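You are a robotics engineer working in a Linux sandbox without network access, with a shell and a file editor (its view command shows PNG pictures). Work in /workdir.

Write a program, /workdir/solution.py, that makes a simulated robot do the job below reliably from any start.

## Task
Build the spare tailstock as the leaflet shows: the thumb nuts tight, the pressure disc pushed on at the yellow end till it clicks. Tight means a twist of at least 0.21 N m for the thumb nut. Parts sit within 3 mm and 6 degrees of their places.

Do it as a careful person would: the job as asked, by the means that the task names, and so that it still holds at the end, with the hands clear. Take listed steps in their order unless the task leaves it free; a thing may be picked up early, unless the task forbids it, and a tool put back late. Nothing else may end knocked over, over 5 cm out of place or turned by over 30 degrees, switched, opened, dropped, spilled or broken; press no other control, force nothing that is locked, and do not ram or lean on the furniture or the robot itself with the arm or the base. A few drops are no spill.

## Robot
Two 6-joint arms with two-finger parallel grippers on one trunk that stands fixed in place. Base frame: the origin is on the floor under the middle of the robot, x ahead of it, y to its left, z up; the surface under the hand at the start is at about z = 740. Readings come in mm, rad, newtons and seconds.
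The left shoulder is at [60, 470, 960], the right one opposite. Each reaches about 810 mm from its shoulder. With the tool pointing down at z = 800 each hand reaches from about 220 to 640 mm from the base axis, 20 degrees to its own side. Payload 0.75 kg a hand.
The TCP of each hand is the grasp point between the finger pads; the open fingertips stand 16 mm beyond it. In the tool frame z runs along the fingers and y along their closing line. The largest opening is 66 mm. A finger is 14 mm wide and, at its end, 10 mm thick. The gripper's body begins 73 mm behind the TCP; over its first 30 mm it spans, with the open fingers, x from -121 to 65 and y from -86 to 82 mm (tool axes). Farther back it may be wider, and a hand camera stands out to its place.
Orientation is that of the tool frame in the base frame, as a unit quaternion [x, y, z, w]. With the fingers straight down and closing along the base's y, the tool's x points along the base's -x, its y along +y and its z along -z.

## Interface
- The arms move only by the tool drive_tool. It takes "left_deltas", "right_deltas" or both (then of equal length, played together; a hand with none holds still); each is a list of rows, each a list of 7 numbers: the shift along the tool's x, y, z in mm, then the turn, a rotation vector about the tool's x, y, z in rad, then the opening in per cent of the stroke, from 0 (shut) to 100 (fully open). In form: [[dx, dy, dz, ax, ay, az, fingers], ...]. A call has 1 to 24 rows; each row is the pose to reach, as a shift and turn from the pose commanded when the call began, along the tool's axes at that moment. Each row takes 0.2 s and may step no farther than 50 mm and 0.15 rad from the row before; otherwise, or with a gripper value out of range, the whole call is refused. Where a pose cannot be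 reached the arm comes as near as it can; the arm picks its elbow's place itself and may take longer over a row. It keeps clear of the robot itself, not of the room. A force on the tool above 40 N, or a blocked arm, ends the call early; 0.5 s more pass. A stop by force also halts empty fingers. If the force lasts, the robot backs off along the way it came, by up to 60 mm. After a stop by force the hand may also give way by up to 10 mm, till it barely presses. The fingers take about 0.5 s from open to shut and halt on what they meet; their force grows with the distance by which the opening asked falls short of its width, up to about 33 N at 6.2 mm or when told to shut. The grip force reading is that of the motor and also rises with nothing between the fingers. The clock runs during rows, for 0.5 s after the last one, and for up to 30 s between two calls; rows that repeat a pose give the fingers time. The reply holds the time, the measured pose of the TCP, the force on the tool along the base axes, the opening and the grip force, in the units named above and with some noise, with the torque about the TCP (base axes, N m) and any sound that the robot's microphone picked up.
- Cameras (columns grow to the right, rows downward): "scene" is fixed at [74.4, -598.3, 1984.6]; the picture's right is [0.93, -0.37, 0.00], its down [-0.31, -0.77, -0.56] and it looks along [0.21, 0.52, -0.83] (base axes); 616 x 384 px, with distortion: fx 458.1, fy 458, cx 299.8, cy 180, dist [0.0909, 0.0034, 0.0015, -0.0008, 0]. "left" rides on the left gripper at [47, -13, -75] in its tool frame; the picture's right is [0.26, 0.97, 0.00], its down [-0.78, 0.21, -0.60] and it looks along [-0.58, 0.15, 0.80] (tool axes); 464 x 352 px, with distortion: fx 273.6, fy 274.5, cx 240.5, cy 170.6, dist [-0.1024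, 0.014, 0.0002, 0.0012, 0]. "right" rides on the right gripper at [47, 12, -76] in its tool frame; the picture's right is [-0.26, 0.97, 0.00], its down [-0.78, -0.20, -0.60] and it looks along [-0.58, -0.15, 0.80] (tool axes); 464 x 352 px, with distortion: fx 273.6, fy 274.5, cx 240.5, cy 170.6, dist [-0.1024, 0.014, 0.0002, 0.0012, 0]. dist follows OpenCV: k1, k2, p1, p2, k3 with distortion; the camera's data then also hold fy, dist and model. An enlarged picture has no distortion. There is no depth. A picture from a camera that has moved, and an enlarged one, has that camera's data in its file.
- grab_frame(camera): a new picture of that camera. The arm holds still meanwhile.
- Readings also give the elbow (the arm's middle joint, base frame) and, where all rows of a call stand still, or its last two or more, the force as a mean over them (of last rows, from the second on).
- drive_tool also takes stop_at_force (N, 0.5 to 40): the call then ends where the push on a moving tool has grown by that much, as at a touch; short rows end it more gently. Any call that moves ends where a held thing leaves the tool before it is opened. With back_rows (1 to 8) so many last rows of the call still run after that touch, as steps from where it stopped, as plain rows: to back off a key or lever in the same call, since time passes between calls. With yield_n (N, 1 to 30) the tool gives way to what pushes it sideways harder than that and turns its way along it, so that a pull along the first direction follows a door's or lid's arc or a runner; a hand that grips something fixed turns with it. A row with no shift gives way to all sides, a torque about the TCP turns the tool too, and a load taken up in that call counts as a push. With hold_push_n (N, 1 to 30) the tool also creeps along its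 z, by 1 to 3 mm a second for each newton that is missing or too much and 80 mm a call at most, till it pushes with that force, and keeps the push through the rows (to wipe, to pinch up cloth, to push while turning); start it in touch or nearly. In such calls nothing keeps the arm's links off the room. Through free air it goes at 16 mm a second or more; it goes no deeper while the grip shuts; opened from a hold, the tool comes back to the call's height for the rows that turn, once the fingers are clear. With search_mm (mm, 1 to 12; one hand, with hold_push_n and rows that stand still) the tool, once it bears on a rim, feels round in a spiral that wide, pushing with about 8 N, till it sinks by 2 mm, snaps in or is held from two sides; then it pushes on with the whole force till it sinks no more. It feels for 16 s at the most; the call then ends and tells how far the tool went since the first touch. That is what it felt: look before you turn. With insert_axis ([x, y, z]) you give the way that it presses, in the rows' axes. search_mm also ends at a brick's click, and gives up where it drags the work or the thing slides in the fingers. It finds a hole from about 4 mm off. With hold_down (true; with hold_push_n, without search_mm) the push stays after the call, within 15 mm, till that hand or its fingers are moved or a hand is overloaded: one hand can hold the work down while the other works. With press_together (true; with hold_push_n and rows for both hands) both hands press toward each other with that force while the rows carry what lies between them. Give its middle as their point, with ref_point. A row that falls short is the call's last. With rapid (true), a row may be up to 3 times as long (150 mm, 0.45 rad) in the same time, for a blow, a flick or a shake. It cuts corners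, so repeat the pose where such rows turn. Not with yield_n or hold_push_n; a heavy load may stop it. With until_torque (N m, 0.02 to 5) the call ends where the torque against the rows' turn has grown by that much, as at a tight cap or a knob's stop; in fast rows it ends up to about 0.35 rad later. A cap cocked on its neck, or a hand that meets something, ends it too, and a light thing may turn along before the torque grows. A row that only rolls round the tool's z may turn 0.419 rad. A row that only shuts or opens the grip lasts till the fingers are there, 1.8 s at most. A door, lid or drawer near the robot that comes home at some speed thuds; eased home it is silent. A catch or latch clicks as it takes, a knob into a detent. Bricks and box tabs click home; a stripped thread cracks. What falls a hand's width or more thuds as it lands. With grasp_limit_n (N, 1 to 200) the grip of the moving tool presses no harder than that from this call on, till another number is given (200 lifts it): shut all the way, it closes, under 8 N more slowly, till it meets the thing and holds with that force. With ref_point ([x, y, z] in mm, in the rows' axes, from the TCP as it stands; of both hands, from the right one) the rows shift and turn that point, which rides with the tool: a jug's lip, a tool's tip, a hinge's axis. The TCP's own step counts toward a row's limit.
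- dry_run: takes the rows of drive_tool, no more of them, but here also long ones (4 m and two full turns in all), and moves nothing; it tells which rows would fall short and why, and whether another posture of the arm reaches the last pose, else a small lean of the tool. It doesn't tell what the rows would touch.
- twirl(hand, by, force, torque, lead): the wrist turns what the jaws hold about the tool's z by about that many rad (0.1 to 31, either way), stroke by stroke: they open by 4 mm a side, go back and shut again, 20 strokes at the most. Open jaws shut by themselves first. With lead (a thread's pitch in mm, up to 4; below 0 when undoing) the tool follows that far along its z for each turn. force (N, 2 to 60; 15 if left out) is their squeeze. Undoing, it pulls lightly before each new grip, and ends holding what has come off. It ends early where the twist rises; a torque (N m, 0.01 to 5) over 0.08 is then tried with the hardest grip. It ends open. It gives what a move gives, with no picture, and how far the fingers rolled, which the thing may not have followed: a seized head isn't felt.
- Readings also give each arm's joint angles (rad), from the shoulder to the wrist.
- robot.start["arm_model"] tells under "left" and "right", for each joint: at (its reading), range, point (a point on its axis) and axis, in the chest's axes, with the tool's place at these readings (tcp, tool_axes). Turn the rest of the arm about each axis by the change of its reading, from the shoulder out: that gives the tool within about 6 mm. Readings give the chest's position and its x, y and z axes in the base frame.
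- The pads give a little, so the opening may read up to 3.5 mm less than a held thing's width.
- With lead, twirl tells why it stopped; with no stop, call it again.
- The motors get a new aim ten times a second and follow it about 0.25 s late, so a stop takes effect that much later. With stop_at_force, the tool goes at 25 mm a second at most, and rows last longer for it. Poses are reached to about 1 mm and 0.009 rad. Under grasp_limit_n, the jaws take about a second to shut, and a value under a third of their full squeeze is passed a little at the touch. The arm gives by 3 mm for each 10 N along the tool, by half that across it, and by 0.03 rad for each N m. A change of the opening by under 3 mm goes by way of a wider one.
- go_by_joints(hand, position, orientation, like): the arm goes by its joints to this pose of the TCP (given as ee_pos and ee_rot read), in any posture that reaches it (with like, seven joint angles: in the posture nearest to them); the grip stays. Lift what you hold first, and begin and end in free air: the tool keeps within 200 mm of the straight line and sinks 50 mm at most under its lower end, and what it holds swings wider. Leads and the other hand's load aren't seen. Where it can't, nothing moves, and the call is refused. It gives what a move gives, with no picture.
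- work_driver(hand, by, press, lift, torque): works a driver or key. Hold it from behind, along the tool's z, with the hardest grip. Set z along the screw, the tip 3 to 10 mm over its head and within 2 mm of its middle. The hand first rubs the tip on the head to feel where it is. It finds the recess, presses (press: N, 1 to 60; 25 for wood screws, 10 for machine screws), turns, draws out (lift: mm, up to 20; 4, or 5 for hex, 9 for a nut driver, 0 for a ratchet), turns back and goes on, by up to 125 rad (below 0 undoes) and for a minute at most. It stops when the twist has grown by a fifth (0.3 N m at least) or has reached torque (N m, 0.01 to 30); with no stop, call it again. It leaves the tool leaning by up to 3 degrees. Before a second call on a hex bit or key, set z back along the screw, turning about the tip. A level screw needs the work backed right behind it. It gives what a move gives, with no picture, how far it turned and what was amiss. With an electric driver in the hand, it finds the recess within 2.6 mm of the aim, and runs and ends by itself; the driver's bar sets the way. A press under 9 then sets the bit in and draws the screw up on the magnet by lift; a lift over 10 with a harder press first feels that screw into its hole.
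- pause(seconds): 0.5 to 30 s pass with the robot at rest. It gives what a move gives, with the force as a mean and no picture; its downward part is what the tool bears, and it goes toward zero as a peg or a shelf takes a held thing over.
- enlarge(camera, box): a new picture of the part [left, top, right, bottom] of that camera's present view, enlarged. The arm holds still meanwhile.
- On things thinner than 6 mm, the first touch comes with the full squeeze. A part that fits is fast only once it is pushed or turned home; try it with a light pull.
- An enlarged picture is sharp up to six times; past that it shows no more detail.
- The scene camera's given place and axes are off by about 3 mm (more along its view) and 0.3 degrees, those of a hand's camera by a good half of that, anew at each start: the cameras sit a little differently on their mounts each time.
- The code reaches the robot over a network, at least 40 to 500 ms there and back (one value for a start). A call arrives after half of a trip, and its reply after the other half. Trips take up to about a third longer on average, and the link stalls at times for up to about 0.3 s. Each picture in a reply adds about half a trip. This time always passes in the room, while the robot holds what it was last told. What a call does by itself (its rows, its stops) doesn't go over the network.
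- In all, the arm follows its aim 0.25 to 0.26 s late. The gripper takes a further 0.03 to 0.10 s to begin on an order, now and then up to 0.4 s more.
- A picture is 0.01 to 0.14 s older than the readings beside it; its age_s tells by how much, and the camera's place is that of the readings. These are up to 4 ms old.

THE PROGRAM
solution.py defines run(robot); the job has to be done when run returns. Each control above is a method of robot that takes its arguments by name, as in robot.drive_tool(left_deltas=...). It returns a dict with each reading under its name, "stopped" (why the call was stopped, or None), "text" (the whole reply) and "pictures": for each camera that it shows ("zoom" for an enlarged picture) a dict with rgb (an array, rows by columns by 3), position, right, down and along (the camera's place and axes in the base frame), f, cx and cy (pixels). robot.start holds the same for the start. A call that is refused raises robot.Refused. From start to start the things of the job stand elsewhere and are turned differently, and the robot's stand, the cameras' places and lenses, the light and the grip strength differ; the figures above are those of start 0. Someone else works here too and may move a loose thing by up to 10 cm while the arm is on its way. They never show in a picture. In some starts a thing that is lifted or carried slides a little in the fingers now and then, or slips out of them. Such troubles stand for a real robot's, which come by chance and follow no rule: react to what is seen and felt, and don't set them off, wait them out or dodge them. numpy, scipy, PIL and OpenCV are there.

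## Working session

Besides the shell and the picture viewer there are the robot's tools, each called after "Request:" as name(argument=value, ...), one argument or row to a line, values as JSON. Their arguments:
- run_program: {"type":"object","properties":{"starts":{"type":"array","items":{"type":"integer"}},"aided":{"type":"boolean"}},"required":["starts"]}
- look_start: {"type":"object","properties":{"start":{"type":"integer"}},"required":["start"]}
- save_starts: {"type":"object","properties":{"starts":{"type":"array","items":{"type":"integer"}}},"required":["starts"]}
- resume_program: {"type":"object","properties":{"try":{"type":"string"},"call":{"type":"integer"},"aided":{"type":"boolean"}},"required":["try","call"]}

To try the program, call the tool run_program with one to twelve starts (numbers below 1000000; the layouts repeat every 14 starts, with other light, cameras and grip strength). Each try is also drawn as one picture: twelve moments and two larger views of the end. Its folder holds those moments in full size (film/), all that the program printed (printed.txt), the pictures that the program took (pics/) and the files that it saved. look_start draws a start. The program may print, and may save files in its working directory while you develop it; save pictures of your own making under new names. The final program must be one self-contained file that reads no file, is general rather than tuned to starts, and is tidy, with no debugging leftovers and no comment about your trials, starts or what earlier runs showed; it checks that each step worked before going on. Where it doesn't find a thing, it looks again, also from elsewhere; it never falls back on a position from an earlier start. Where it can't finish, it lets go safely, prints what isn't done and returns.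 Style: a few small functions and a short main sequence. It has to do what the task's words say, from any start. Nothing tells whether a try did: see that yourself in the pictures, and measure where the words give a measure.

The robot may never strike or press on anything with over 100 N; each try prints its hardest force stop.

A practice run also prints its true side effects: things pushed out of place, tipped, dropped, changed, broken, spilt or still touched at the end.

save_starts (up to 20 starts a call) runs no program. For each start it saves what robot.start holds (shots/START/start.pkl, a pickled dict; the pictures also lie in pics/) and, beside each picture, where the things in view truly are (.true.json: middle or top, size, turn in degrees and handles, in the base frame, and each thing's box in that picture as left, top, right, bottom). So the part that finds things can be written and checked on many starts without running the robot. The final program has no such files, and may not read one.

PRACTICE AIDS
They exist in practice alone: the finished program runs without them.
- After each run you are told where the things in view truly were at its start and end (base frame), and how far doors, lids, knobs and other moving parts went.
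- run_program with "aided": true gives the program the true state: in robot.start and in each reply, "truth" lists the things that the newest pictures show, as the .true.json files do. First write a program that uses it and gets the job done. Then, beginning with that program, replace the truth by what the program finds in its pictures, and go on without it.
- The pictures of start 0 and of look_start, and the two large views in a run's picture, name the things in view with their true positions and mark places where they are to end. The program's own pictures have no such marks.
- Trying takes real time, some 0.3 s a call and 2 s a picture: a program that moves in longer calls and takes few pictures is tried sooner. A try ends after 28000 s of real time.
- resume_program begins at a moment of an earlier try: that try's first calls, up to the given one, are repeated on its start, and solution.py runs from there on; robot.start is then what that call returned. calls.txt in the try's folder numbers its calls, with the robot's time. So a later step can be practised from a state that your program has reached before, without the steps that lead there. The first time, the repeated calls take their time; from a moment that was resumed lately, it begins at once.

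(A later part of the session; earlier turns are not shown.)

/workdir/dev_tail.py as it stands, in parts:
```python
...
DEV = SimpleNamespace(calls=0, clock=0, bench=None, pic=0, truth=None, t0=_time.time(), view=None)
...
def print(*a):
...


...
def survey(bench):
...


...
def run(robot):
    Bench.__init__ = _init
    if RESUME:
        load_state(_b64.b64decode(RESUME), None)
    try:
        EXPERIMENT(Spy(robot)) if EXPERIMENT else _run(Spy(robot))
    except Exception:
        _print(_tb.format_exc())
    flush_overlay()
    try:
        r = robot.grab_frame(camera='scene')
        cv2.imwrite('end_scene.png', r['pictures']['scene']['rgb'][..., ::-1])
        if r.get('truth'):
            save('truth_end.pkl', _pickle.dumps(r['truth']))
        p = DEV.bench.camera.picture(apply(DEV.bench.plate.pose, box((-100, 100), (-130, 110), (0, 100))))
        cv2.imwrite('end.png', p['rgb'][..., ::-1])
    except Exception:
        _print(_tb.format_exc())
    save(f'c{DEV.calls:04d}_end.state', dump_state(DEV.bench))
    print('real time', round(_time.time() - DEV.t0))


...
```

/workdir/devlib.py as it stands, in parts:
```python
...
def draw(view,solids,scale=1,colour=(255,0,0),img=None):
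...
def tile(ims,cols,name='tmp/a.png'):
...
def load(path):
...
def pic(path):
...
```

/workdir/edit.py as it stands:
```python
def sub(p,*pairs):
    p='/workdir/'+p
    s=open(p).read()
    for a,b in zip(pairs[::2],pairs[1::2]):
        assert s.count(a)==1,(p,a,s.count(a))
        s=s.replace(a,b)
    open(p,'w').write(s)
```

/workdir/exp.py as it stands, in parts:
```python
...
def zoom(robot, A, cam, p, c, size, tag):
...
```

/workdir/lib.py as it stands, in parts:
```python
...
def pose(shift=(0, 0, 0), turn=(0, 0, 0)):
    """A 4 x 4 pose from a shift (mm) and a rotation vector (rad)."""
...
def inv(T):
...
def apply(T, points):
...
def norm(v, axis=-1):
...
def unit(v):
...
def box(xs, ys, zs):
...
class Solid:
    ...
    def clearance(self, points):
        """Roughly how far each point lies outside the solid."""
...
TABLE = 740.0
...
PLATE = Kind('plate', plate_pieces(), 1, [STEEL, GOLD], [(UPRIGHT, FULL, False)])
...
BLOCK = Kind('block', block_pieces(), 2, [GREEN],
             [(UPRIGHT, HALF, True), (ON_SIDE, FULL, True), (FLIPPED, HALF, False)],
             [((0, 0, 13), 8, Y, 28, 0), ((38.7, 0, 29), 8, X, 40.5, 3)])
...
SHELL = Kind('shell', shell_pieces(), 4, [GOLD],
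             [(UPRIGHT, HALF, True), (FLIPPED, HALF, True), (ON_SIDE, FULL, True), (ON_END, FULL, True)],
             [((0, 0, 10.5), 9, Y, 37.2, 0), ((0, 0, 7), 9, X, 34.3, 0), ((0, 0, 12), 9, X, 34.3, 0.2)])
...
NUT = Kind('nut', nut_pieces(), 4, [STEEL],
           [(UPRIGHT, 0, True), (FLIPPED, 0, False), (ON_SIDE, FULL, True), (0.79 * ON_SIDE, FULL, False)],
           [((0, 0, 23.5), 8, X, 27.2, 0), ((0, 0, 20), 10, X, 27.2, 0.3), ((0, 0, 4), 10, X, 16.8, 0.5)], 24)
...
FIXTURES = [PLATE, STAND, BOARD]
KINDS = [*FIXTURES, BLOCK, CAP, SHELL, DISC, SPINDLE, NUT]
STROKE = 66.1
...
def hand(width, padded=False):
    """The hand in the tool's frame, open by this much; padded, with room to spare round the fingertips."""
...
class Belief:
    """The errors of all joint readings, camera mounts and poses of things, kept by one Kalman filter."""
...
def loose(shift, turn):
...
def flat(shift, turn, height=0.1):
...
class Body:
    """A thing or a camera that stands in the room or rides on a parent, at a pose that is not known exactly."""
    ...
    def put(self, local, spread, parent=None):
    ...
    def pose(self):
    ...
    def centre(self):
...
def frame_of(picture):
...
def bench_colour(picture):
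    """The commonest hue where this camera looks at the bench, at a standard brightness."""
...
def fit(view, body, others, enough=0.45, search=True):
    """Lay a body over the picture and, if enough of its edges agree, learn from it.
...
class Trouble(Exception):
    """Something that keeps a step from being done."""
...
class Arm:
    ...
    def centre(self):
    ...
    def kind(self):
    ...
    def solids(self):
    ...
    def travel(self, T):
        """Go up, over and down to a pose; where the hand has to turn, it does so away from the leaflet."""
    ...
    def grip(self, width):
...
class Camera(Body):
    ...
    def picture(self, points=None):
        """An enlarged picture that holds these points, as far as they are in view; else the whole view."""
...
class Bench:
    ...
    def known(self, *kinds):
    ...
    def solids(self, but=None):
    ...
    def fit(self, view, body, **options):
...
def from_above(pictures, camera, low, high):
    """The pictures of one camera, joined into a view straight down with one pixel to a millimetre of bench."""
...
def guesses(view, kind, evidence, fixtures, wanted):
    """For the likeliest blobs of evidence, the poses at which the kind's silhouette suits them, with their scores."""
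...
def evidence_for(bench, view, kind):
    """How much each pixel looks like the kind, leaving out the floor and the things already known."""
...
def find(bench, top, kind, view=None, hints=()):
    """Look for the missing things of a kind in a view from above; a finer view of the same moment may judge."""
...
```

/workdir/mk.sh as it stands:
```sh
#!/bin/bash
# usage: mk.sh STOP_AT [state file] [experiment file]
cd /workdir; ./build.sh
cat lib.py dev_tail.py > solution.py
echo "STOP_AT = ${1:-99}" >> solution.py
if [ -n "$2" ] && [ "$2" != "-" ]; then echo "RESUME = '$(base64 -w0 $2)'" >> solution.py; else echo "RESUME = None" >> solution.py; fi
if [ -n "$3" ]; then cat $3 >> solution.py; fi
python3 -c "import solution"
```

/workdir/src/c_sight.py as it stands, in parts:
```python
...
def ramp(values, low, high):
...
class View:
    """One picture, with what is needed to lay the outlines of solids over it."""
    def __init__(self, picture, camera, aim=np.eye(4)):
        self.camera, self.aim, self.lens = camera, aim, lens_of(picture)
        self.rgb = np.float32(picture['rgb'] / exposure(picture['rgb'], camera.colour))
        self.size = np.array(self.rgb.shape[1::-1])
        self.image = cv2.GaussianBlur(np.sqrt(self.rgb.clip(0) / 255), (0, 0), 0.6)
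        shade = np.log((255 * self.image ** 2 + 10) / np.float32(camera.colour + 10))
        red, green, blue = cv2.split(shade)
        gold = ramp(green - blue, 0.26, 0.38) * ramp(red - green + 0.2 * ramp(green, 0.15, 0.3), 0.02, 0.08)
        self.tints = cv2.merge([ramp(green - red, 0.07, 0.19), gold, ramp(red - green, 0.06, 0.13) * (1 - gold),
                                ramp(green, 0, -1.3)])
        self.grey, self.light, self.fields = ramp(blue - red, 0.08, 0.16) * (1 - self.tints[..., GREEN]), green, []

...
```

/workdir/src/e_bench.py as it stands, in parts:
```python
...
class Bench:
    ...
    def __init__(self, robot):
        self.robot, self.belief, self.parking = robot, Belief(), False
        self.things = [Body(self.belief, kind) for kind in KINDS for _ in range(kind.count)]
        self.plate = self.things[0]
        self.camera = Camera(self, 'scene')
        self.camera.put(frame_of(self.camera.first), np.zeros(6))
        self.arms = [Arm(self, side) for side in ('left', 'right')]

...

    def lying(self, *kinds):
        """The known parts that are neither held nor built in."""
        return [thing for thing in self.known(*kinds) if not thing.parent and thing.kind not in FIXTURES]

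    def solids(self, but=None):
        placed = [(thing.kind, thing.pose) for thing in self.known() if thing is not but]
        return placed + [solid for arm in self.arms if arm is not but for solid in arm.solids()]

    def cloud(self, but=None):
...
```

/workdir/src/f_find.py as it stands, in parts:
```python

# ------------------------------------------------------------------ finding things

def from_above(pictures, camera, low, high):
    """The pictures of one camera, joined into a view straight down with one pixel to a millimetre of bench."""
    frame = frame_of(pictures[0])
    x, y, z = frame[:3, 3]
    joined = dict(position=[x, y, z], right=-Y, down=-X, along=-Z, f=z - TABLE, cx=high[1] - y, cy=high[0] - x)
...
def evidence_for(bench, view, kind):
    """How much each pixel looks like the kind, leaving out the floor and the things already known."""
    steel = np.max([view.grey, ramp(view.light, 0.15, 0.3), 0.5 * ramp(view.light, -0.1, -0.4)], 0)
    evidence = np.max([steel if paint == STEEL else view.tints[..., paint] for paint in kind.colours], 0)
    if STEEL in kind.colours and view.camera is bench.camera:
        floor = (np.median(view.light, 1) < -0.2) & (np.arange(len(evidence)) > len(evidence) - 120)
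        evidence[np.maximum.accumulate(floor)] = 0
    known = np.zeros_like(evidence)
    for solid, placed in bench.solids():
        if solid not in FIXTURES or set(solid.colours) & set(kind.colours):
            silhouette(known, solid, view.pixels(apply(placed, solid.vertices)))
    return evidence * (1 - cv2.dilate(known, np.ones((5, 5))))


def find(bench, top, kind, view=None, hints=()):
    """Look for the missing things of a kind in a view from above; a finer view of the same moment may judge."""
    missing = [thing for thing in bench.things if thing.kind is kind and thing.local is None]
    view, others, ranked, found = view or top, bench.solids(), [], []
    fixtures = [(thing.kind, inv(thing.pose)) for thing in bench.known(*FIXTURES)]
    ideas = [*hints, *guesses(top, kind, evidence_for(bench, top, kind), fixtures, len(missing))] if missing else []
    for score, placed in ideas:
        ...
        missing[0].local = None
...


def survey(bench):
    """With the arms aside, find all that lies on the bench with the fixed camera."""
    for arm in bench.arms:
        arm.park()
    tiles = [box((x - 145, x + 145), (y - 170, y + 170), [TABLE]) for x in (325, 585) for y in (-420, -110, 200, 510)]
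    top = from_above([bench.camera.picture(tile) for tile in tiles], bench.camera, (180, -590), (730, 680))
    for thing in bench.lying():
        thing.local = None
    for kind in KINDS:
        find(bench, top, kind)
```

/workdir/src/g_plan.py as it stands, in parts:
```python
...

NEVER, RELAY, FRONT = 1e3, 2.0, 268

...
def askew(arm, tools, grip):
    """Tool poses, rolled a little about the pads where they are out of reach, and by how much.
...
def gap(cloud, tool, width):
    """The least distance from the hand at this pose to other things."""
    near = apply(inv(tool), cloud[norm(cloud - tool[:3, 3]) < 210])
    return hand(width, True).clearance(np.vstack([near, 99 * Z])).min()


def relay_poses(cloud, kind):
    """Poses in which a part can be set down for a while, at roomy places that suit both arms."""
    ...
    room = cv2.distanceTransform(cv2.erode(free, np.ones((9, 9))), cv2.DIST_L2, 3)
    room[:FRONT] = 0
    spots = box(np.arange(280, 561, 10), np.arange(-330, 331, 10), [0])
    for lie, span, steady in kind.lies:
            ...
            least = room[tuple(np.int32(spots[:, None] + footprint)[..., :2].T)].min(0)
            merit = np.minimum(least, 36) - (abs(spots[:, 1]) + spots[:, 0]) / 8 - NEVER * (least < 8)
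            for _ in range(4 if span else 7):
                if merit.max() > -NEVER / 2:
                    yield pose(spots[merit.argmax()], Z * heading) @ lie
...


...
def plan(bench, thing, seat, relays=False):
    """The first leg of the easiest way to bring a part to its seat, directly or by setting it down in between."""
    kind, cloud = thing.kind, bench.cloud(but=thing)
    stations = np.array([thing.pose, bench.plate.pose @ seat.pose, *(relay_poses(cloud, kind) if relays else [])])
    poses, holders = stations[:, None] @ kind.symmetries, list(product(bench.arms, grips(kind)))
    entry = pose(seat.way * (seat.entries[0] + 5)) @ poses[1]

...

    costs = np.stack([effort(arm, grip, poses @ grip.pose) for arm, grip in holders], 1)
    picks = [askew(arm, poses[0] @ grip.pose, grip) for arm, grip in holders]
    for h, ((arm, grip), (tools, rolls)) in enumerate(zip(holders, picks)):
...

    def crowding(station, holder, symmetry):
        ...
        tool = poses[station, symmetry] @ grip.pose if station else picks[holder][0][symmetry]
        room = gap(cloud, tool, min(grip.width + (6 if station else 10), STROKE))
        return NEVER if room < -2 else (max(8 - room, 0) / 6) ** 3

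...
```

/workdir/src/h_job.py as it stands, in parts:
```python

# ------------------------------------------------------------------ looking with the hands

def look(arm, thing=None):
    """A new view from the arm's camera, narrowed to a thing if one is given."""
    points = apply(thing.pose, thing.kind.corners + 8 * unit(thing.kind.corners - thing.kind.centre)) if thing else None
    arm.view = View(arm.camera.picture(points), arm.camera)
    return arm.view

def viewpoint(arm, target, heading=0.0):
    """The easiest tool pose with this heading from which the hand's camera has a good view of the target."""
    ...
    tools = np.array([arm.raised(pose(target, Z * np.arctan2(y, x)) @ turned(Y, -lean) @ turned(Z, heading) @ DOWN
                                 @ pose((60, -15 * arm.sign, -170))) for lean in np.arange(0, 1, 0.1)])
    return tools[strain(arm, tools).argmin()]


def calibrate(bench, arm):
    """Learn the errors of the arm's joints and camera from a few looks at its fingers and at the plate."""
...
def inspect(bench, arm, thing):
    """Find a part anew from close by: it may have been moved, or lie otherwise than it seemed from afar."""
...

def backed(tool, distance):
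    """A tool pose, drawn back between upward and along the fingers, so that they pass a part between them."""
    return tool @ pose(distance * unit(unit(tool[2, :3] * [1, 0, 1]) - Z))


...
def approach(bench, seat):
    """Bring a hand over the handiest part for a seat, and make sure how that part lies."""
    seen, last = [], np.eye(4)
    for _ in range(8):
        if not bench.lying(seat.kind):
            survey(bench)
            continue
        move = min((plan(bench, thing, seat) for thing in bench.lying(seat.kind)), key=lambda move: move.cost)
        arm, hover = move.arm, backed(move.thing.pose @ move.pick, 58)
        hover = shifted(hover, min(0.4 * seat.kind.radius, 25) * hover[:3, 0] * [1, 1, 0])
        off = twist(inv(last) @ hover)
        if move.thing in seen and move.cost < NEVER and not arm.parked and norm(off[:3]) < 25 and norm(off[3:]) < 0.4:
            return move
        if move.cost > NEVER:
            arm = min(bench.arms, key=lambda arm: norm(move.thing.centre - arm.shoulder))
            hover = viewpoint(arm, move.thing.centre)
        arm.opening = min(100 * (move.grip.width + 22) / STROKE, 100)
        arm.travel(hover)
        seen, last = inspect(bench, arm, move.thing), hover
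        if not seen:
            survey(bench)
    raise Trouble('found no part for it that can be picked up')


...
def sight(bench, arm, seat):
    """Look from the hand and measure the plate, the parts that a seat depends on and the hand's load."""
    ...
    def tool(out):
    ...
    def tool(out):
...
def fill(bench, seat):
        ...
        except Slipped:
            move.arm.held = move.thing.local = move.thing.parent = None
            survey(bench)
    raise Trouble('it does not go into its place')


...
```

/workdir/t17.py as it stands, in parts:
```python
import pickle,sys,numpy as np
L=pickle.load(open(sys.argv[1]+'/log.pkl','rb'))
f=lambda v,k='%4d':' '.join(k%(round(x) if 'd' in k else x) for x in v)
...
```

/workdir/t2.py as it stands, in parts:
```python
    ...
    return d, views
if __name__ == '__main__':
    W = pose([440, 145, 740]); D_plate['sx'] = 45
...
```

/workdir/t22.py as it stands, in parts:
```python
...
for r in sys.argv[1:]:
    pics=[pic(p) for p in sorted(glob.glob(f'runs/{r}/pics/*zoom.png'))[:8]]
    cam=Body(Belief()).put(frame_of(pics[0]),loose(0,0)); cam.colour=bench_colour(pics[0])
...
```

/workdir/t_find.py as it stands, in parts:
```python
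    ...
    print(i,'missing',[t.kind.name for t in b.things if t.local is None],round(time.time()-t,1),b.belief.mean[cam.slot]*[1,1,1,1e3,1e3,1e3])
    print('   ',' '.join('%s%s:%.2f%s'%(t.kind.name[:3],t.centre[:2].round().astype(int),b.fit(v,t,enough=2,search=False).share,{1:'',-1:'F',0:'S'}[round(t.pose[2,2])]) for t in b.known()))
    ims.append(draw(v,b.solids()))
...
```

```bash
cd /workdir; export OMP_NUM_THREADS=1 OPENBLAS_NUM_THREADS=1
python3 - <<'E'
from edit import sub
sub('dev_tail.py',"        p = DEV.bench.camera.picture(apply(DEV.bench.plate.pose","        if DEV.bench.plate.local is None:\n            return\n        p = DEV.bench.camera.picture(apply(DEV.bench.plate.pose")
E
./mk.sh 99; cat > t24.py <<'E'
from devlib import *
import sys,lib
class B(Bench):
    def __init__(s):
        s.belief=Belief(); s.things=[Body(s.belief,k) for k in KINDS for _ in range(k.count)]; s.arms=[]; s.plate=s.things[0]
def data(name):
    d=glob.glob(f'runs/{name}')[0]
    import os
    if os.path.exists(d+'/survey.pkl'): return pickle.load(open(d+'/survey.pkl','rb'))[0]
    if os.path.exists(d+'/log.pkl'): return pickle.load(open(d+'/log.pkl','rb'))[1:]
    return [pic(p) for p in sorted(glob.glob(d+'/pics/*zoom.png'))[:8]]
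def top(name):
    pics=data(name)
    b=B(); b.camera=cam=Body(b.belief).put(frame_of(pics[0]),loose(0,0)); cam.colour=bench_colour(pics[0])
    return b,from_above(pics,cam,(180,-590),(730,680))
if __name__=='__main__':
  for name in sys.argv[1:]:
    b,v=top(name); t=time.time(); b.front=front_edge(v) if hasattr(lib,'front_edge') else 0
    for k in KINDS: find(b,v,k)
    i=int(name.split('start')[1])
    print(name,i%14,'front',b.front,'missing',[t.kind.name for t in b.things if t.local is None],round(time.time()-t,1))
    print('   ',' '.join('%s%s:%.2f%s'%(t.kind.name[:3],t.centre[:2].round().astype(int),b.fit(v,t,enough=2,search=False).share,{1:'',-1:'F',0:'S'}[round(t.pose[2,2])]) for t in b.known()).replace('[ ','[').replace('  ',' '))
    cv2.imwrite(f'tmp/top{i}.png',draw(v,b.solids())[...,::-1])
    pickle.dump((b.front,[(t.kind.name,t.pose) for t in b.known()]),open(f'tmp/found{i}.pkl','wb'))
E
python3 t24.py 025_start{98,99,100,101,102,103} > tmp/o1.txt & python3 t24.py 025_start{104,105,106,107,108,109} > tmp/o2.txt; wait; cat tmp/o1.txt tmp/o2.txt
```

```text
025_start98 0 front 0 missing ['nut'] 13.0
    pla[433 154]:0.79 spi[571 198]:0.74 nut[339 -116]:0.75 blo[297 216]:0.71 blo[493 381]:0.71 cap[599 -71]:0.66 cap[477 -248]:0.70 she[448 -188]:0.67F she[335 353]:0.50 she[475 -108]:0.67F she[372 599]:0.47F dis[566 83]:0.66S spi[574 243]:0.72S nut[303 -319]:0.84 nut[251 -18]:0.75S nut[494 -26]:0.63S
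025_start99 1 front 0 missing [] 12.2
    pla[444 92]:0.81 spi[579 154]:0.81 nut[356 -161]:0.66 blo[403 332]:0.83 blo[558 488]:0.83 cap[601 -388]:0.78 cap[583 -119]:0.69 she[312 85]:0.82 she[514 -193]:0.73F she[445 -274]:0.70F she[311 215]:0.78 dis[574 35]:0.65S spi[582 199]:0.77S nut[288 -75]:0.85 nut[434 -116]:0.82 nut[343 -402]:0.78 nut[355 -202]:0.63S
025_start100 2 front 0 missing [] 12.6
    pla[447  0]:0.77 spi[580 -29]:0.78 nut[341 -280]:0.82 blo[380 315]:0.77 blo[578 166]:0.79 cap[457 -458]:0.78 cap[306 -88]:0.71 she[561 -378]:0.80F she[592 315]:0.79 she[424 -314]:0.71F she[348 200]:0.59 dis[573 -146]:0.73S spi[584 16]:0.73S nut[419 -160]:0.81 nut[277 -224]:0.77S nut[290 -333]:0.80 nut[320 -283]:0.74
025_start101 3 front 0 missing [] 11.5
    pla[432 146]:0.82 spi[587 194]:0.60 nut[327 -180]:0.59 blo[333 337]:0.82 blo[406 505]:0.80 cap[533 -204]:0.79 cap[542 -45]:0.76 she[444 390]:0.81 she[426 -195]:0.76F she[510 498]:0.72 she[621 -195]:0.77F dis[580 78]:0.70S spi[591 237]:0.76S nut[356 -325]:0.85 nut[421 -101]:0.85F nut[315 -238]:0.69 nut[318 -180]:0.66
025_start102 4 front 0 missing [] 11.6
    pla[444 185]:0.81 spi[578 239]:0.80 nut[338 -92]:0.77 blo[357 421]:0.82 blo[349 545]:0.81 cap[324 241]:0.61 cap[527 -26]:0.53 she[549 -187]:0.74F she[427 -99]:0.77F she[555 447]:0.79 she[490 575]:0.54 dis[605 124]:0.65S spi[569 283]:0.72S nut[331 -237]:0.80 nut[297 16]:0.83 nut[434 -33]:0.80 nut[357 -100]:0.72
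025_start103 5 front 0 missing ['shell'] 11.8
    pla[387 145]:0.83 spi[543 156]:0.80 nut[282 -134]:0.75 blo[314 421]:0.84 blo[492 507]:0.80 cap[493 -103]:0.76 cap[389 -47]:0.72 she[382 -155]:0.79F she[446 -240]:0.80F she[448 304]:0.55 dis[557 40]:0.68S spi[539 201]:0.69S nut[252 37]:0.85 nut[349 -306]:0.84 nut[344 -209]:0.83 nut[282 -109]:0.74
025_start104 6 front 0 missing ['block', 'block'] 13.0
    pla[386 153]:0.83 spi[560 157]:0.83 nut[300 -166]:0.84 cap[434 -158]:0.79 cap[372 14]:0.75 she[405 -91]:0.77F she[286 460]:0.78 she[419 351]:0.74 she[583 -183]:0.77F dis[549 40]:0.71S spi[565 201]:0.77S nut[244  7]:0.84S nut[215 -117]:0.85 nut[290 -297]:0.80 nut[301 -142]:0.72
025_start105 7 front 0 missing [] 12.0
    pla[435 192]:0.83 spi[616 185]:0.83 nut[330 -86]:0.76 blo[301 270]:0.84 blo[317 494]:0.85 cap[509 23]:0.74 cap[625 -239]:0.59 she[554 394]:0.83 she[491 -126]:0.81F she[455 492]:0.84 she[421 -160]:0.78F dis[615 67]:0.69S spi[618 229]:0.79S nut[485 -62]:0.84 nut[416 -226]:0.83 nut[406 -3]:0.78 nut[283 -65]:0.82
025_start106 8 front 0 missing [] 12.5
    pla[398 149]:0.81 spi[579 234]:0.79 nut[307 -127]:0.69 blo[309 297]:0.80 blo[372 437]:0.81 cap[535 -55]:0.77 cap[306 33]:0.74 she[498 294]:0.80 she[507 -194]:0.78F she[393 -164]:0.70F she[472 460]:0.73 dis[577 116]:0.68S spi[581 278]:0.70S nut[231 -34]:0.82 nut[240 -141]:0.81 nut[410 -54]:0.81 nut[330 -183]:0.71
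025_start107 9 front 0 missing [] 12.6
    pla[438 -9]:0.79 spi[607 42]:0.81 nut[314 -223]:0.83 blo[339 275]:0.84 blo[654 323]:0.83 cap[508 -184]:0.67 cap[627 -241]:0.69 she[417 -325]:0.80F she[530 -324]:0.74F she[344 129]:0.83 she[457 235]:0.73 dis[635 -71]:0.72S spi[597 86]:0.71S nut[425 -205]:0.84 nut[510 -411]:0.81 nut[345 -70]:0.83F nut[320 -228]:0.74S
025_start108 10 front 0 missing [] 11.9
    pla[391 -6]:0.82 spi[535 -17]:0.69 nut[286 -284]:0.58 blo[301 384]:0.82 blo[343 210]:0.81 cap[379 -135]:0.66 cap[555 -267]:0.63 she[314 143]:0.78 she[444 -288]:0.78F she[539 -361]:0.71F she[567 255]:0.70 dis[539 -135]:0.67S spi[534 27]:0.72S nut[343 -322]:0.84 nut[276 -141]:0.84 nut[233 -248]:0.83 nut[502 -431]:0.78
025_start109 11 front 0 missing [] 10.8
    pla[437 98]:0.81 spi[593 148]:0.81 nut[314 -95]:0.74 blo[496 417]:0.80 blo[306 229]:0.81 cap[476 -384]:0.78 cap[640 -109]:0.72 she[485 268]:0.79 she[632 398]:0.74 she[409 -283]:0.75F she[490 -200]:0.74F dis[582 31]:0.71S spi[598 191]:0.74S nut[398 -218]:0.85 nut[464 -105]:0.84 nut[342 -187]:0.81 nut[297 -145]:0.79
```

```bash
cd /workdir; python3 -c "
import cv2,numpy as np
cv2.imwrite('tmp/a.png',np.vstack([cv2.imread(f'tmp/top{i}.png')[60:] for i in (98,103,104)]))"
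```

```text
(no output)
```

View /workdir/tmp/a.png

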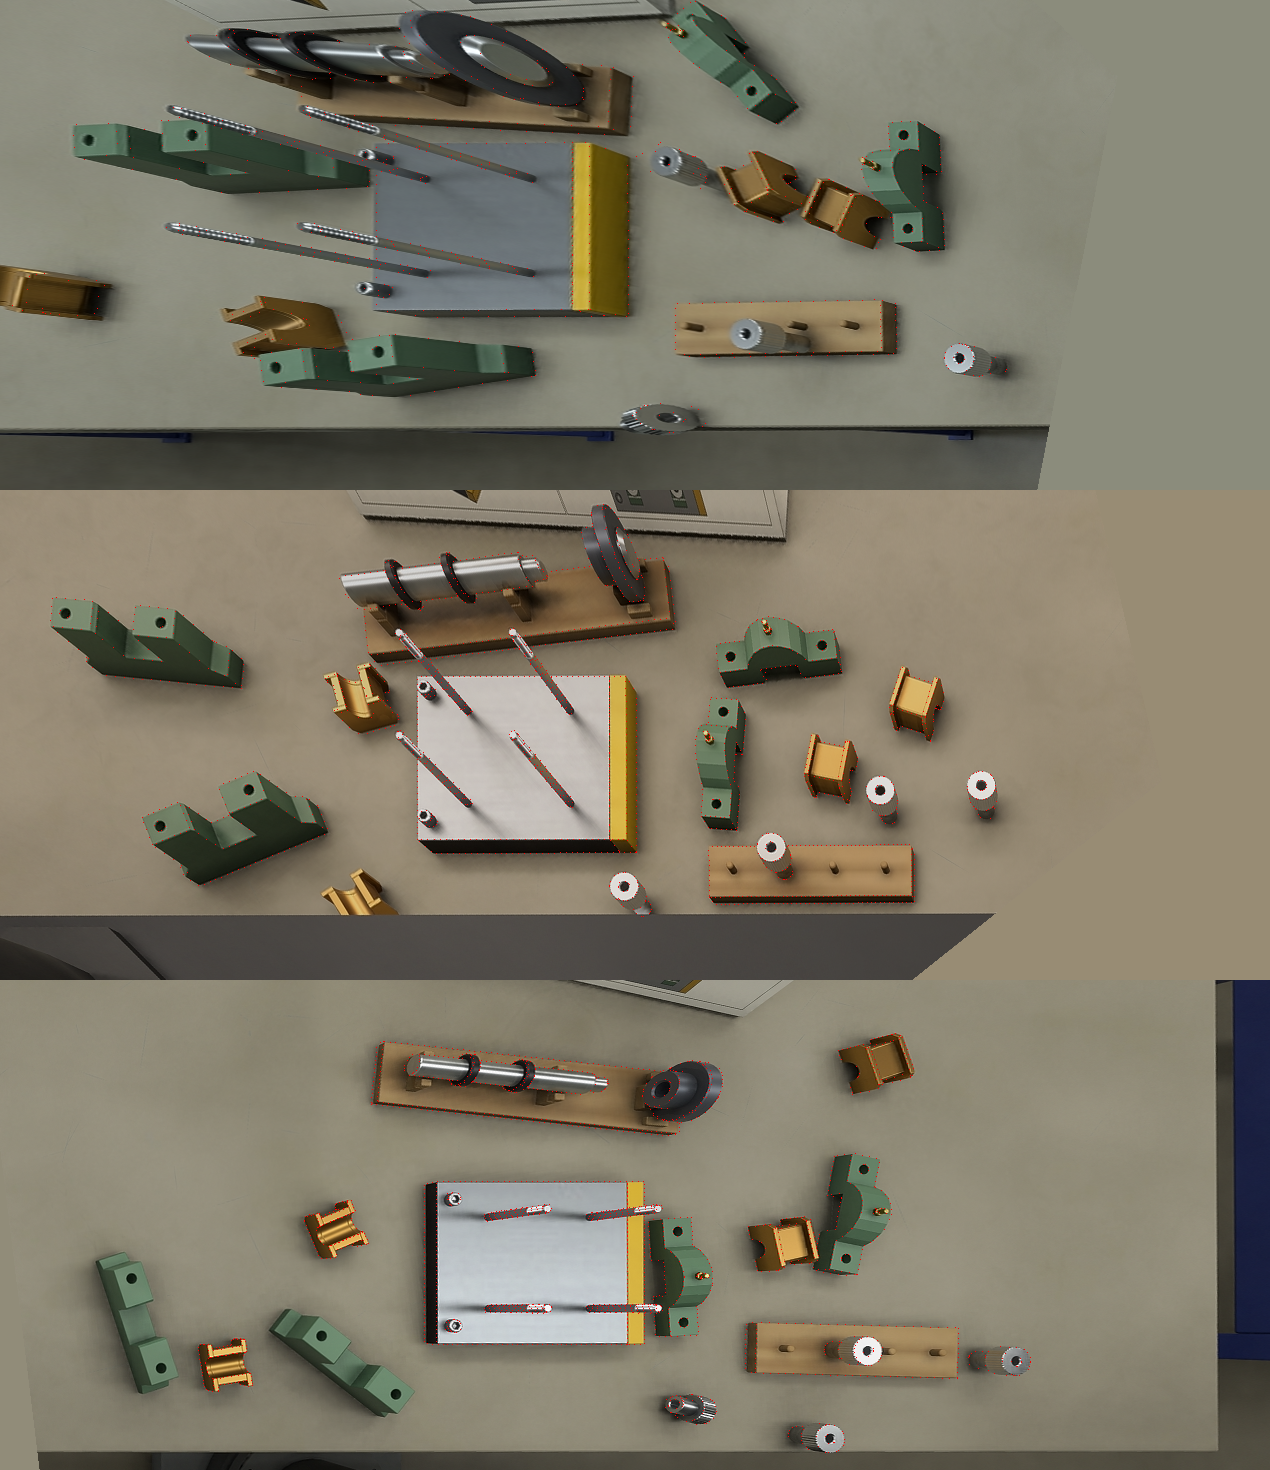

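```bash
cd /workdir; export OMP_NUM_THREADS=1 OPENBLAS_NUM_THREADS=1; cat > t25.py <<'E'
from t24 import *
ims=[]
for name,kind,upto in (('025_start104',BLOCK,3),('024_start6',SHELL,5),('025_start98',NUT,8)):
    b,v=top(name)
    for k in KINDS[:upto]: find(b,v,k)
    ev=evidence_for(b,v,kind); ims.append(np.uint8(np.dstack([ev]*3)*255)[60:])
    fx=[(t.kind,inv(t.pose)) for t in b.known(*FIXTURES)]
    th=next(t for t in b.things if t.kind is kind); others=b.solids()
    out=[]
    for sc,pl in guesses(v,kind,ev,fx,kind.count):
        r=fit(v,th.put(pl,flat(5,.15,.5)),others,enough=2); th.local=None
        out.append('%s %.2f %.2f'%(apply(pl,kind.centre).round().astype(int),sc,r.share))
    print(name,b.camera.colour,out)
tile(ims,1)
E
python3 t25.py
```

```text
025_start104 [145.19 140.   120.99] ['[ 361 -561  761] 0.33 0.60', '[ 355 -540  754] 0.35 0.11', '[ 355 -543  754] 0.35 0.16', '[ 367 -549  754] 0.35 0.15', '[ 364 -549  754] 0.36 0.20', '[ 355 -519  761] 0.32 0.16', '[ 355 -522  761] 0.32 0.15', '[ 507 -561  761] 0.28 0.57', '[ 507 -561  761] 0.28 0.58', '[ 496 -549  754] 0.31 0.08', '[ 499 -543  754] 0.29 0.03', '[ 508 -543  754] 0.30 0.05', '[ 508 -540  754] 0.29 0.03', '[ 525 -519  761] 0.27 0.03', '[ 402 -561  761] 0.28 0.63', '[ 402 -561  761] 0.28 0.62', '[ 400 -531  754] 0.30 0.04', '[ 394 -549  754] 0.31 0.09', '[ 394 -543  754] 0.30 0.09', '[ 403 -558  754] 0.31 0.01', '[ 403 -540  754] 0.30 0.03', '[ 456 -519  761] 0.27 0.02', '[ 396 -519  761] 0.27 0.08', '[ 448 -163  761] 0.47 0.19', '[ 422 -166  754] 0.49 0.22', '[ 434 -151  754] 0.52 0.18', '[ 439 -139  761] 0.49 0.16', '[ 436 -142  761] 0.51 0.20', '[ 627 -561  761] 0.30 0.54', '[ 621 -531  754] 0.32 0.11', '[ 624 -540  754] 0.30 0.11', '[ 627 -564  754] 0.32 0.62', '[ 633 -546  754] 0.32 0.14',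 '[ 636 -549  754] 0.31 0.22', '[ 618 -519  761] 0.29 0.14', '[ 627 -519  761] 0.29 0.05', '[383  13 761] 0.45 0.23', '[372  17 754] 0.51 0.20', '[387   8 754] 0.46 0.25', '[369  20 754] 0.51 0.19', '[371  28 761] 0.49 0.18']
024_start6 [137.76 140.   126.89] ['[408 -93 750] 0.71 0.41', '[408 -89 750] 0.81 0.43', '[408 -89 750] 0.81 0.68', '[408 -93 750] 0.79 0.49', '[407 -81 759] 0.70 0.33', '[407 -79 759] 0.66 0.29', '[407 -81 759] 0.69 0.36', '[405 -73 759] 0.69 0.27', '[406 -71 763] 0.70 0.22', '[406 -69 763] 0.71 0.40', '[ 587 -187  750] 0.77 0.50', '[ 587 -185  750] 0.82 0.40', '[ 587 -183  750] 0.87 0.74', '[ 589 -191  750] 0.82 0.52', '[ 583 -173  759] 0.70 0.34', '[ 583 -173  759] 0.71 0.28', '[ 583 -175  759] 0.71 0.35', '[ 581 -166  763] 0.73 0.36', '[ 581 -166  763] 0.73 0.30', '[ 579 -162  763] 0.72 0.38', '[ 581 -164  763] 0.73 0.37', '[425 353 750] 0.83 0.77', '[423 357 750] 0.80 0.40', '[423 355 750] 0.77 0.56', '[425 353 750] 0.80 0.38', '[421 361 759] 0.73 0.41', '[421 359 759] 0.80 0.46', '[422 364 763] 0.81 0.34', '[420 366 763] 0.81 0.21', '[290 464 750] 0.56 0.42', '[294 466 750] 0.55 0.23', '[292 468 750] 0.54 0.39', '[292 466 750] 0.55 0.35', '[292 473 759] 0.49 0.31', '[288 479 759] 0.45 0.35', '[290 469 759] 0.50 0.26', '[296 479 759] 0.44 0.33', '[290 477 759] 0.46 0.26', '[292 472 763] 0.57 0.15', '[292 484 763] 0.46 0.29', '[284 488 763] 0.45 0.35', '[290 476 763] 0.56 0.26', '[ 586 -175  750] 0.64 0.35', '[ 584 -175  750] 0.67 0.79', '[ 586 -175  750] 0.53 0.36', '[ 580 -163  759] 0.65 0.24', '[ 582 -163  759] 0.66 0.28', '[ 580 -163  759] 0.55 0.20', '[ 580 -163  759] 0.58 0.36', '[ 578 -156  763] 0.63 0.33', '[ 578 -156  763] 0.69 0.32', '[ 575 -183  750] 0.43 0.30', '[ 575 -183  750] 0.51 0.24', '[ 575 -183  750] 0.51 0.36', '[ 575 -185  750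] 0.47 0.40', '[ 572 -168  759] 0.45 0.12', '[ 572 -156  759] 0.40 0.18', '[ 572 -176  759] 0.40 0.25', '[ 572 -162  759] 0.49 0.20', '[ 570 -147  763] 0.40 0.25', '[ 570 -165  763] 0.43 0.31', '[ 570 -157  763] 0.46 0.11', '[ 570 -163  763] 0.42 0.34', '[404 -84 750] 0.54 0.42', '[404 -84 750] 0.67 0.38', '[404 -84 750] 0.67 0.71', '[404 -84 750] 0.54 0.29', '[404 -84 750] 0.56 0.44', '[402 -73 759] 0.57 0.31', '[402 -73 759] 0.56 0.39', '[402 -73 759] 0.67 0.24', '[402 -67 763] 0.57 0.30', '[402 -67 763] 0.58 0.26', '[402 -67 763] 0.66 0.28', '[409 -79 750] 0.52 0.25', '[405 -79 750] 0.63 0.42', '[405 -79 750] 0.63 0.70', '[405 -79 750] 0.52 0.37', '[411 -79 750] 0.53 0.20', '[405 -68 759] 0.61 0.26', '[403 -68 759] 0.55 0.23', '[403 -68 759] 0.52 0.23', '[403 -68 759] 0.64 0.25', '[404 -62 763] 0.59 0.31', '[404 -62 763] 0.56 0.37', '[402 -62 763] 0.65 0.22', '[404 -62 763] 0.65 0.26']
025_start98 [139.52 140.   124.65] ['[ 304 -312  754] 0.49 0.82', '[ 307 -297  754] 0.51 0.54', '[ 308 -305  754] 0.54 0.56', '[ 305 -303  754] 0.54 0.66', '[ 304 -303  754] 0.51 0.45', '[ 300 -313  754] 0.55 0.57', '[ 308 -300  752] 0.55 0.52', '[ 308 -304  752] 0.59 0.59', '[ 306 -299  752] 0.52 0.57', '[ 302 -311  752] 0.53 0.68', '[ 329 -109  763] 0.36 0.48', '[ 332 -109  763] 0.28 0.47', '[ 327 -109  763] 0.35 0.37', '[ 328 -109  763] 0.27 0.60', '[ 327 -109  763] 0.27 0.44', '[ 333 -106  761] 0.32 0.51', '[ 328 -106  761] 0.31 0.42', '[ 327 -106  761] 0.31 0.46', '[ 329 -106  761] 0.26 0.39', '[491 -31 754] 0.36 0.52', '[498 -15 754] 0.39 0.44', '[493 -31 754] 0.45 0.59', '[492 -31 754] 0.52 0.43', '[492 -30 754] 0.47 0.59', '[491 -31 754] 0.37 0.50', '[496 -23 752] 0.39 0.65', '[493 -28 752] 0.51 0.48', '[492 -28 752] 0.36 0.67', '[253   2 754] 0.22 0.27', '[250   2 754] 0.31 0.59',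 '[253   2 754] 0.24 0.44', '[256   2 754] 0.26 0.50', '[251   2 754] 0.32 0.80', '[253   2 754] 0.24 0.53', '[252   5 752] 0.25 0.58', '[253   5 752] 0.30 0.76', '[247   5 752] 0.23 0.39', '[ 464 -294  754] 0.20 0.36', '[ 470 -278  754] 0.22 0.20', '[ 470 -288  754] 0.27 0.32', '[ 466 -284  754] 0.24 0.41', '[ 468 -286  754] 0.25 0.41', '[ 460 -290  754] 0.25 0.30', '[ 471 -285  752] 0.28 0.28', '[ 465 -286  752] 0.25 0.29', '[ 461 -289  752] 0.26 0.25', '[ 301 -332  754] 0.29 0.85', '[ 299 -332  754] 0.27 0.48', '[ 300 -345  754] 0.24 0.57', '[ 302 -338  754] 0.28 0.61', '[ 297 -340  754] 0.27 0.51', '[ 299 -332  754] 0.27 0.62', '[ 303 -337  752] 0.28 0.62', '[ 298 -336  752] 0.27 0.56', '[ 295 -337  752] 0.28 0.53', '[ 299 -330  752] 0.30 0.59', '[252 -19 754] 0.36 0.49', '[249 -14 754] 0.36 0.69', '[251 -19 754] 0.34 0.67', '[249 -15 754] 0.30 0.80', '[245 -30 754] 0.25 0.51', '[244 -15 754] 0.28 0.57', '[251 -19 752] 0.36 0.69', '[252 -12 752] 0.33 0.61', '[251 -24 752] 0.30 0.71', '[ 341 -238  754] 0.20 0.33', '[ 338 -227  752] 0.20 0.25', '[ 338 -228  752] 0.21 0.31']
```

View /workdir/tmp/a.png

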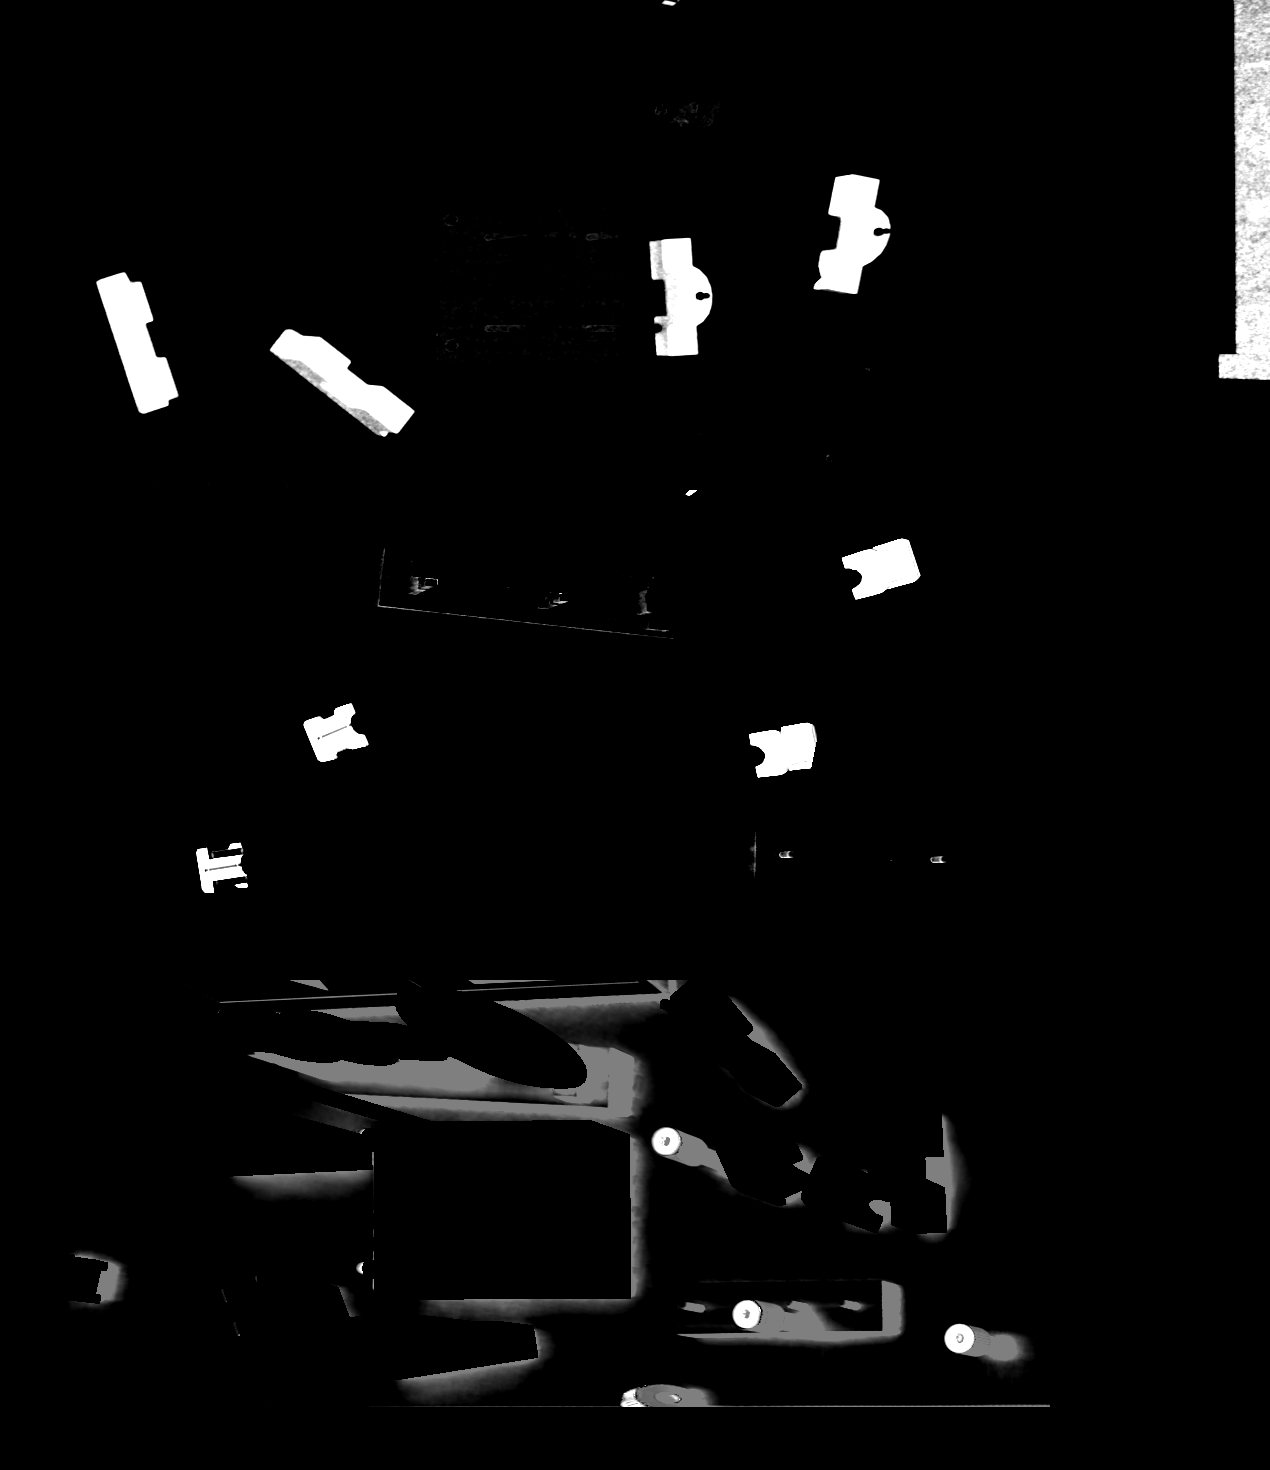

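```bash
cd /workdir; export OMP_NUM_THREADS=1 OPENBLAS_NUM_THREADS=1; cp -r src tmp/src_024; python3 - <<'E'
from edit import sub
sub('src/c_sight.py',
"""        gold = ramp(green - blue, 0.26, 0.38) * ramp(red - green + 0.2 * ramp(green, 0.15, 0.3), 0.02, 0.08)
        self.tints = cv2.merge([ramp(green - red, 0.07, 0.19), gold, ramp(red - green, 0.06, 0.13) * (1 - gold),
                                ramp(green, 0, -1.3)])
""",
"""        gold = (ramp(green - blue + 0.15 * ramp(green, 0.35, 0.55), 0.26, 0.38)
                * ramp(red - green + 0.2 * ramp(green, 0.15, 0.3), 0.02, 0.08))
        self.tints = cv2.merge([ramp(green - red, 0.07, 0.19) * ramp(green - blue, -0.35, -0.15), gold,
                                ramp(red - green, 0.06, 0.13) * (1 - gold), ramp(green, 0, -1.3)])
""")
sub('src/f_find.py',
"""        floor = (np.median(view.light, 1) < -0.2) & (np.arange(len(evidence)) > len(evidence) - 120)
        evidence[np.maximum.accumulate(floor)] = 0
""",
"""        evidence[FAR[0] - bench.front:] = 0
""",
"""    missing = [thing for thing in bench.things if thing.kind is kind and thing.local is None]
""","""    missing = bench.missing(kind)
""",
"""def survey(bench):
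    \"\"\"With the arms aside, find all that lies on the bench with the fixed camera.\"\"\"
""",
"""def front_edge(top):
    \"\"\"The x at which the bench ends toward the robot, or drops out of sight.\"\"\"
    floor = np.median(top.light[-120:], 1) < -0.2
    return NEAR[0] + 120 - int(np.r_[floor, True].argmax())


def survey(bench):
    \"\"\"With the arms aside, look for all missing things with the fixed camera.\"\"\"
""",
"""bench.camera, (180, -590), (730, 680))
    for thing in bench.lying():
        thing.local = None
""","""bench.camera, NEAR, FAR)
    bench.front = front_edge(top)
""",
"""# ------------------------------------------------------------------ finding things

""","""# ------------------------------------------------------------------ finding things

NEAR, FAR = (180, -590), (730, 680)


""")
sub('src/e_bench.py',
"""    def lying(self""","""    def missing(self, *kinds):
        return [thing for thing in self.things if thing.local is None and thing.kind in kinds]

    def lying(self""",
"""self.robot, self.belief, self.parking = robot, Belief(), False""","""self.robot, self.belief, self.parking, self.front = robot, Belief(), False, None""")
sub('src/g_plan.py',
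"NEVER, RELAY, FRONT = 1e3, 2.0, 268","NEVER, RELAY, BRINK = 1e3, 2.0, 75",
"""    \"\"\"The least distance from the hand at this pose to other things.\"\"\"
    near = apply(inv(tool), cloud[norm(cloud - tool[:3, 3]) < 210])
    return hand(width, True).clearance(np.vstack([near, 99 * Z])).min()
""",
"""    \"\"\"The least distance from the hand at this pose to other things, less a margin round the palm.\"\"\"
    near = np.vstack([apply(inv(tool), cloud[norm(cloud - tool[:3, 3]) < 210]), 99 * Z])
    return (hand(width, True).clearance(near) - 8 * ramp(near[:, 2], -25, -65)).min()


def backed(tool, distance):
    \"\"\"A tool pose, drawn back between upward and along the fingers, so that they pass a part between them.\"\"\"
    return tool @ pose(distance * unit(unit(tool[2, :3] * [1, 0, 1]) - Z))
""",
"def relay_poses(cloud, kind):","def relay_poses(cloud, kind, front):",
"""    room[:FRONT] = 0
    spots = box(np.arange(280, 561, 10),""","""    room[:front + 15] = 0
    spots = box(np.arange(260, 561, 10),""",
"""- NEVER * (least < 8)
            for _ in range(4 if span else 7):""","""- NEVER * (least < 8)
            merit += np.minimum(spots[:, 0] - front, BRINK) / 3
            for _ in range(5 if span else 8):""",
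"""    stations = np.array([thing.pose, bench.plate.pose @ seat.pose, *(relay_poses(cloud, kind) if relays else [])])
""","""    spare = relay_poses(cloud, kind, bench.front) if relays else []
    stations = np.array([thing.pose, bench.plate.pose @ seat.pose, *spare])
""",
"""    picks = [askew(""","""    costs[2:] += np.maximum(bench.front + BRINK - stations[2:, 0, 3], 0)[:, None, None] / 30
    picks = [askew(""",
"""        room = gap(cloud, tool, min(grip.width + (6 if station else 10), STROKE))
""","""        width = min(grip.width + (6 if station else 10), STROKE)
        room = min(gap(cloud, backed(tool, out), width) for out in (0, 20, 40))
""")
sub('src/h_job.py',
"""def backed(tool, distance):
    \"\"\"A tool pose, drawn back between upward and along the fingers, so that they pass a part between them.\"\"\"
    return tool @ pose(distance * unit(unit(tool[2, :3] * [1, 0, 1]) - Z))
""",
"""def search(bench, kinds, near):
    \"\"\"Look for missing things with the hands' cameras, from a place outward, and last with the fixed camera.\"\"\"
    spots = box((330, 540), range(-440, 551, 198), [TABLE])
    for spot in [near, *sorted(spots, key=lambda spot: norm(spot - near))]:
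        if not bench.missing(*kinds):
            return
        arm = bench.nearer_arm(spot)
        arm.opening = 100
        arm.travel(viewpoint(arm, spot, distance=250))
        picture = arm.camera.picture()
        view, top = View(picture, arm.camera), from_above([picture], arm.camera, spot[:2] - 190, spot[:2] + 190)
        for thing in bench.known():
            if not thing.parent and norm(thing.centre - spot) < 150 + thing.kind.radius:
                bench.fit(view, thing)
        for kind in kinds:
            find(bench, top, kind, view)
    if bench.missing(*kinds):
        survey(bench)
""",
"def viewpoint(arm, target, heading=0.0):","def viewpoint(arm, target, heading=0.0, distance=170):",
"-15 * arm.sign, -170)))","-15 * arm.sign, -distance)))",
"""    seen, last = [], np.eye(4)
    for _ in range(8):
        if not bench.lying(seat.kind):
            survey(bench)
            continue
        move = min((plan(bench, thing, seat) for thing in bench.lying(seat.kind)), key=lambda move: move.cost)
""","""    seen, checked, last = [], [], np.eye(4)
    for _ in range(10):
        moves = [plan(bench, thing, seat) for thing in bench.lying(seat.kind)]
        moves = [move for move in moves if move.cost < NEVER or move.thing not in checked]
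        if not moves:
            missing = len(bench.missing(seat.kind))
            search(bench, [seat.kind], bench.plate.centre)
            if len(bench.missing(seat.kind)) == missing:
                break
            seen = checked = []
            continue
        move = min(moves, key=lambda move: move.cost)
""",
"""            arm = min(bench.arms, key=lambda arm: norm(move.thing.centre - arm.shoulder))
""","""            arm = bench.nearer_arm(move.thing.centre)
""",
"""        seen, last = inspect(bench, arm, move.thing), hover
        if not seen:
            survey(bench)
""","""        spot, last = move.thing.centre, hover
        seen = inspect(bench, arm, move.thing)
        checked = checked + seen
        if not seen:
            search(bench, [seat.kind], spot)
""",
"""            move.arm.held = move.thing.local = move.thing.parent = None
            survey(bench)
""","""            move.arm.held = move.thing.local = move.thing.parent = None
            search(bench, [seat.kind], move.arm.centre * [1, 1, 0] + TABLE * Z)
""",
"""    survey(bench)
    if bench.plate.local is None:
        raise Trouble('the plate was not found')
    for arm in bench.arms[::-1]:
        calibrate(bench, arm)
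""","""    survey(bench)
    search(bench, [PLATE], MIDDLE)
    if bench.missing(PLATE):
        raise Trouble('the plate was not found')
    for arm in bench.arms[::-1]:
        calibrate(bench, arm)
    search(bench, KINDS, MIDDLE)
""",
"""# ------------------------------------------------------------------ looking with the hands

""","""# ------------------------------------------------------------------ looking with the hands

MIDDLE = np.array([420, 50, TABLE])


""")
sub('src/e_bench.py',"""    def solids(self, but=None):""","""    def nearer_arm(self, point):
        return min(self.arms, key=lambda arm: norm(point - arm.shoulder))

    def solids(self, but=None):""")
E
./mk.sh 99; python3 t24.py 025_start{98,99,100,101,102,103} 024_start{3,6} 007_start12 > tmp/o1.txt & python3 t24.py 025_start{104,105,106,107,108,109} 007_start13 024_start{9,0} > tmp/o2.txt; wait; cat tmp/o1.txt tmp/o2.txt | grep front
```

```text
025_start98 0 front 243 missing ['nut'] 12.6
025_start99 1 front 255 missing [] 12.1
025_start100 2 front 257 missing [] 12.0
025_start101 3 front 245 missing [] 11.7
025_start102 4 front 255 missing [] 11.2
025_start103 5 front 245 missing ['shell'] 11.9
024_start3 3 front 255 missing [] 12.3
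024_start6 6 front 202 missing ['shell'] 12.2
007_start12 12 front 257 missing [] 11.4
025_start104 6 front 199 missing [] 12.5
025_start105 7 front 246 missing [] 12.0
025_start106 8 front 217 missing [] 12.0
025_start107 9 front 250 missing [] 12.2
025_start108 10 front 203 missing [] 12.0
025_start109 11 front 250 missing [] 11.2
007_start13 13 front 219 missing ['nut board', 'shell', 'nut'] 12.1
024_start9 9 front 259 missing [] 9.0
024_start0 0 front 253 missing [] 11.3
```

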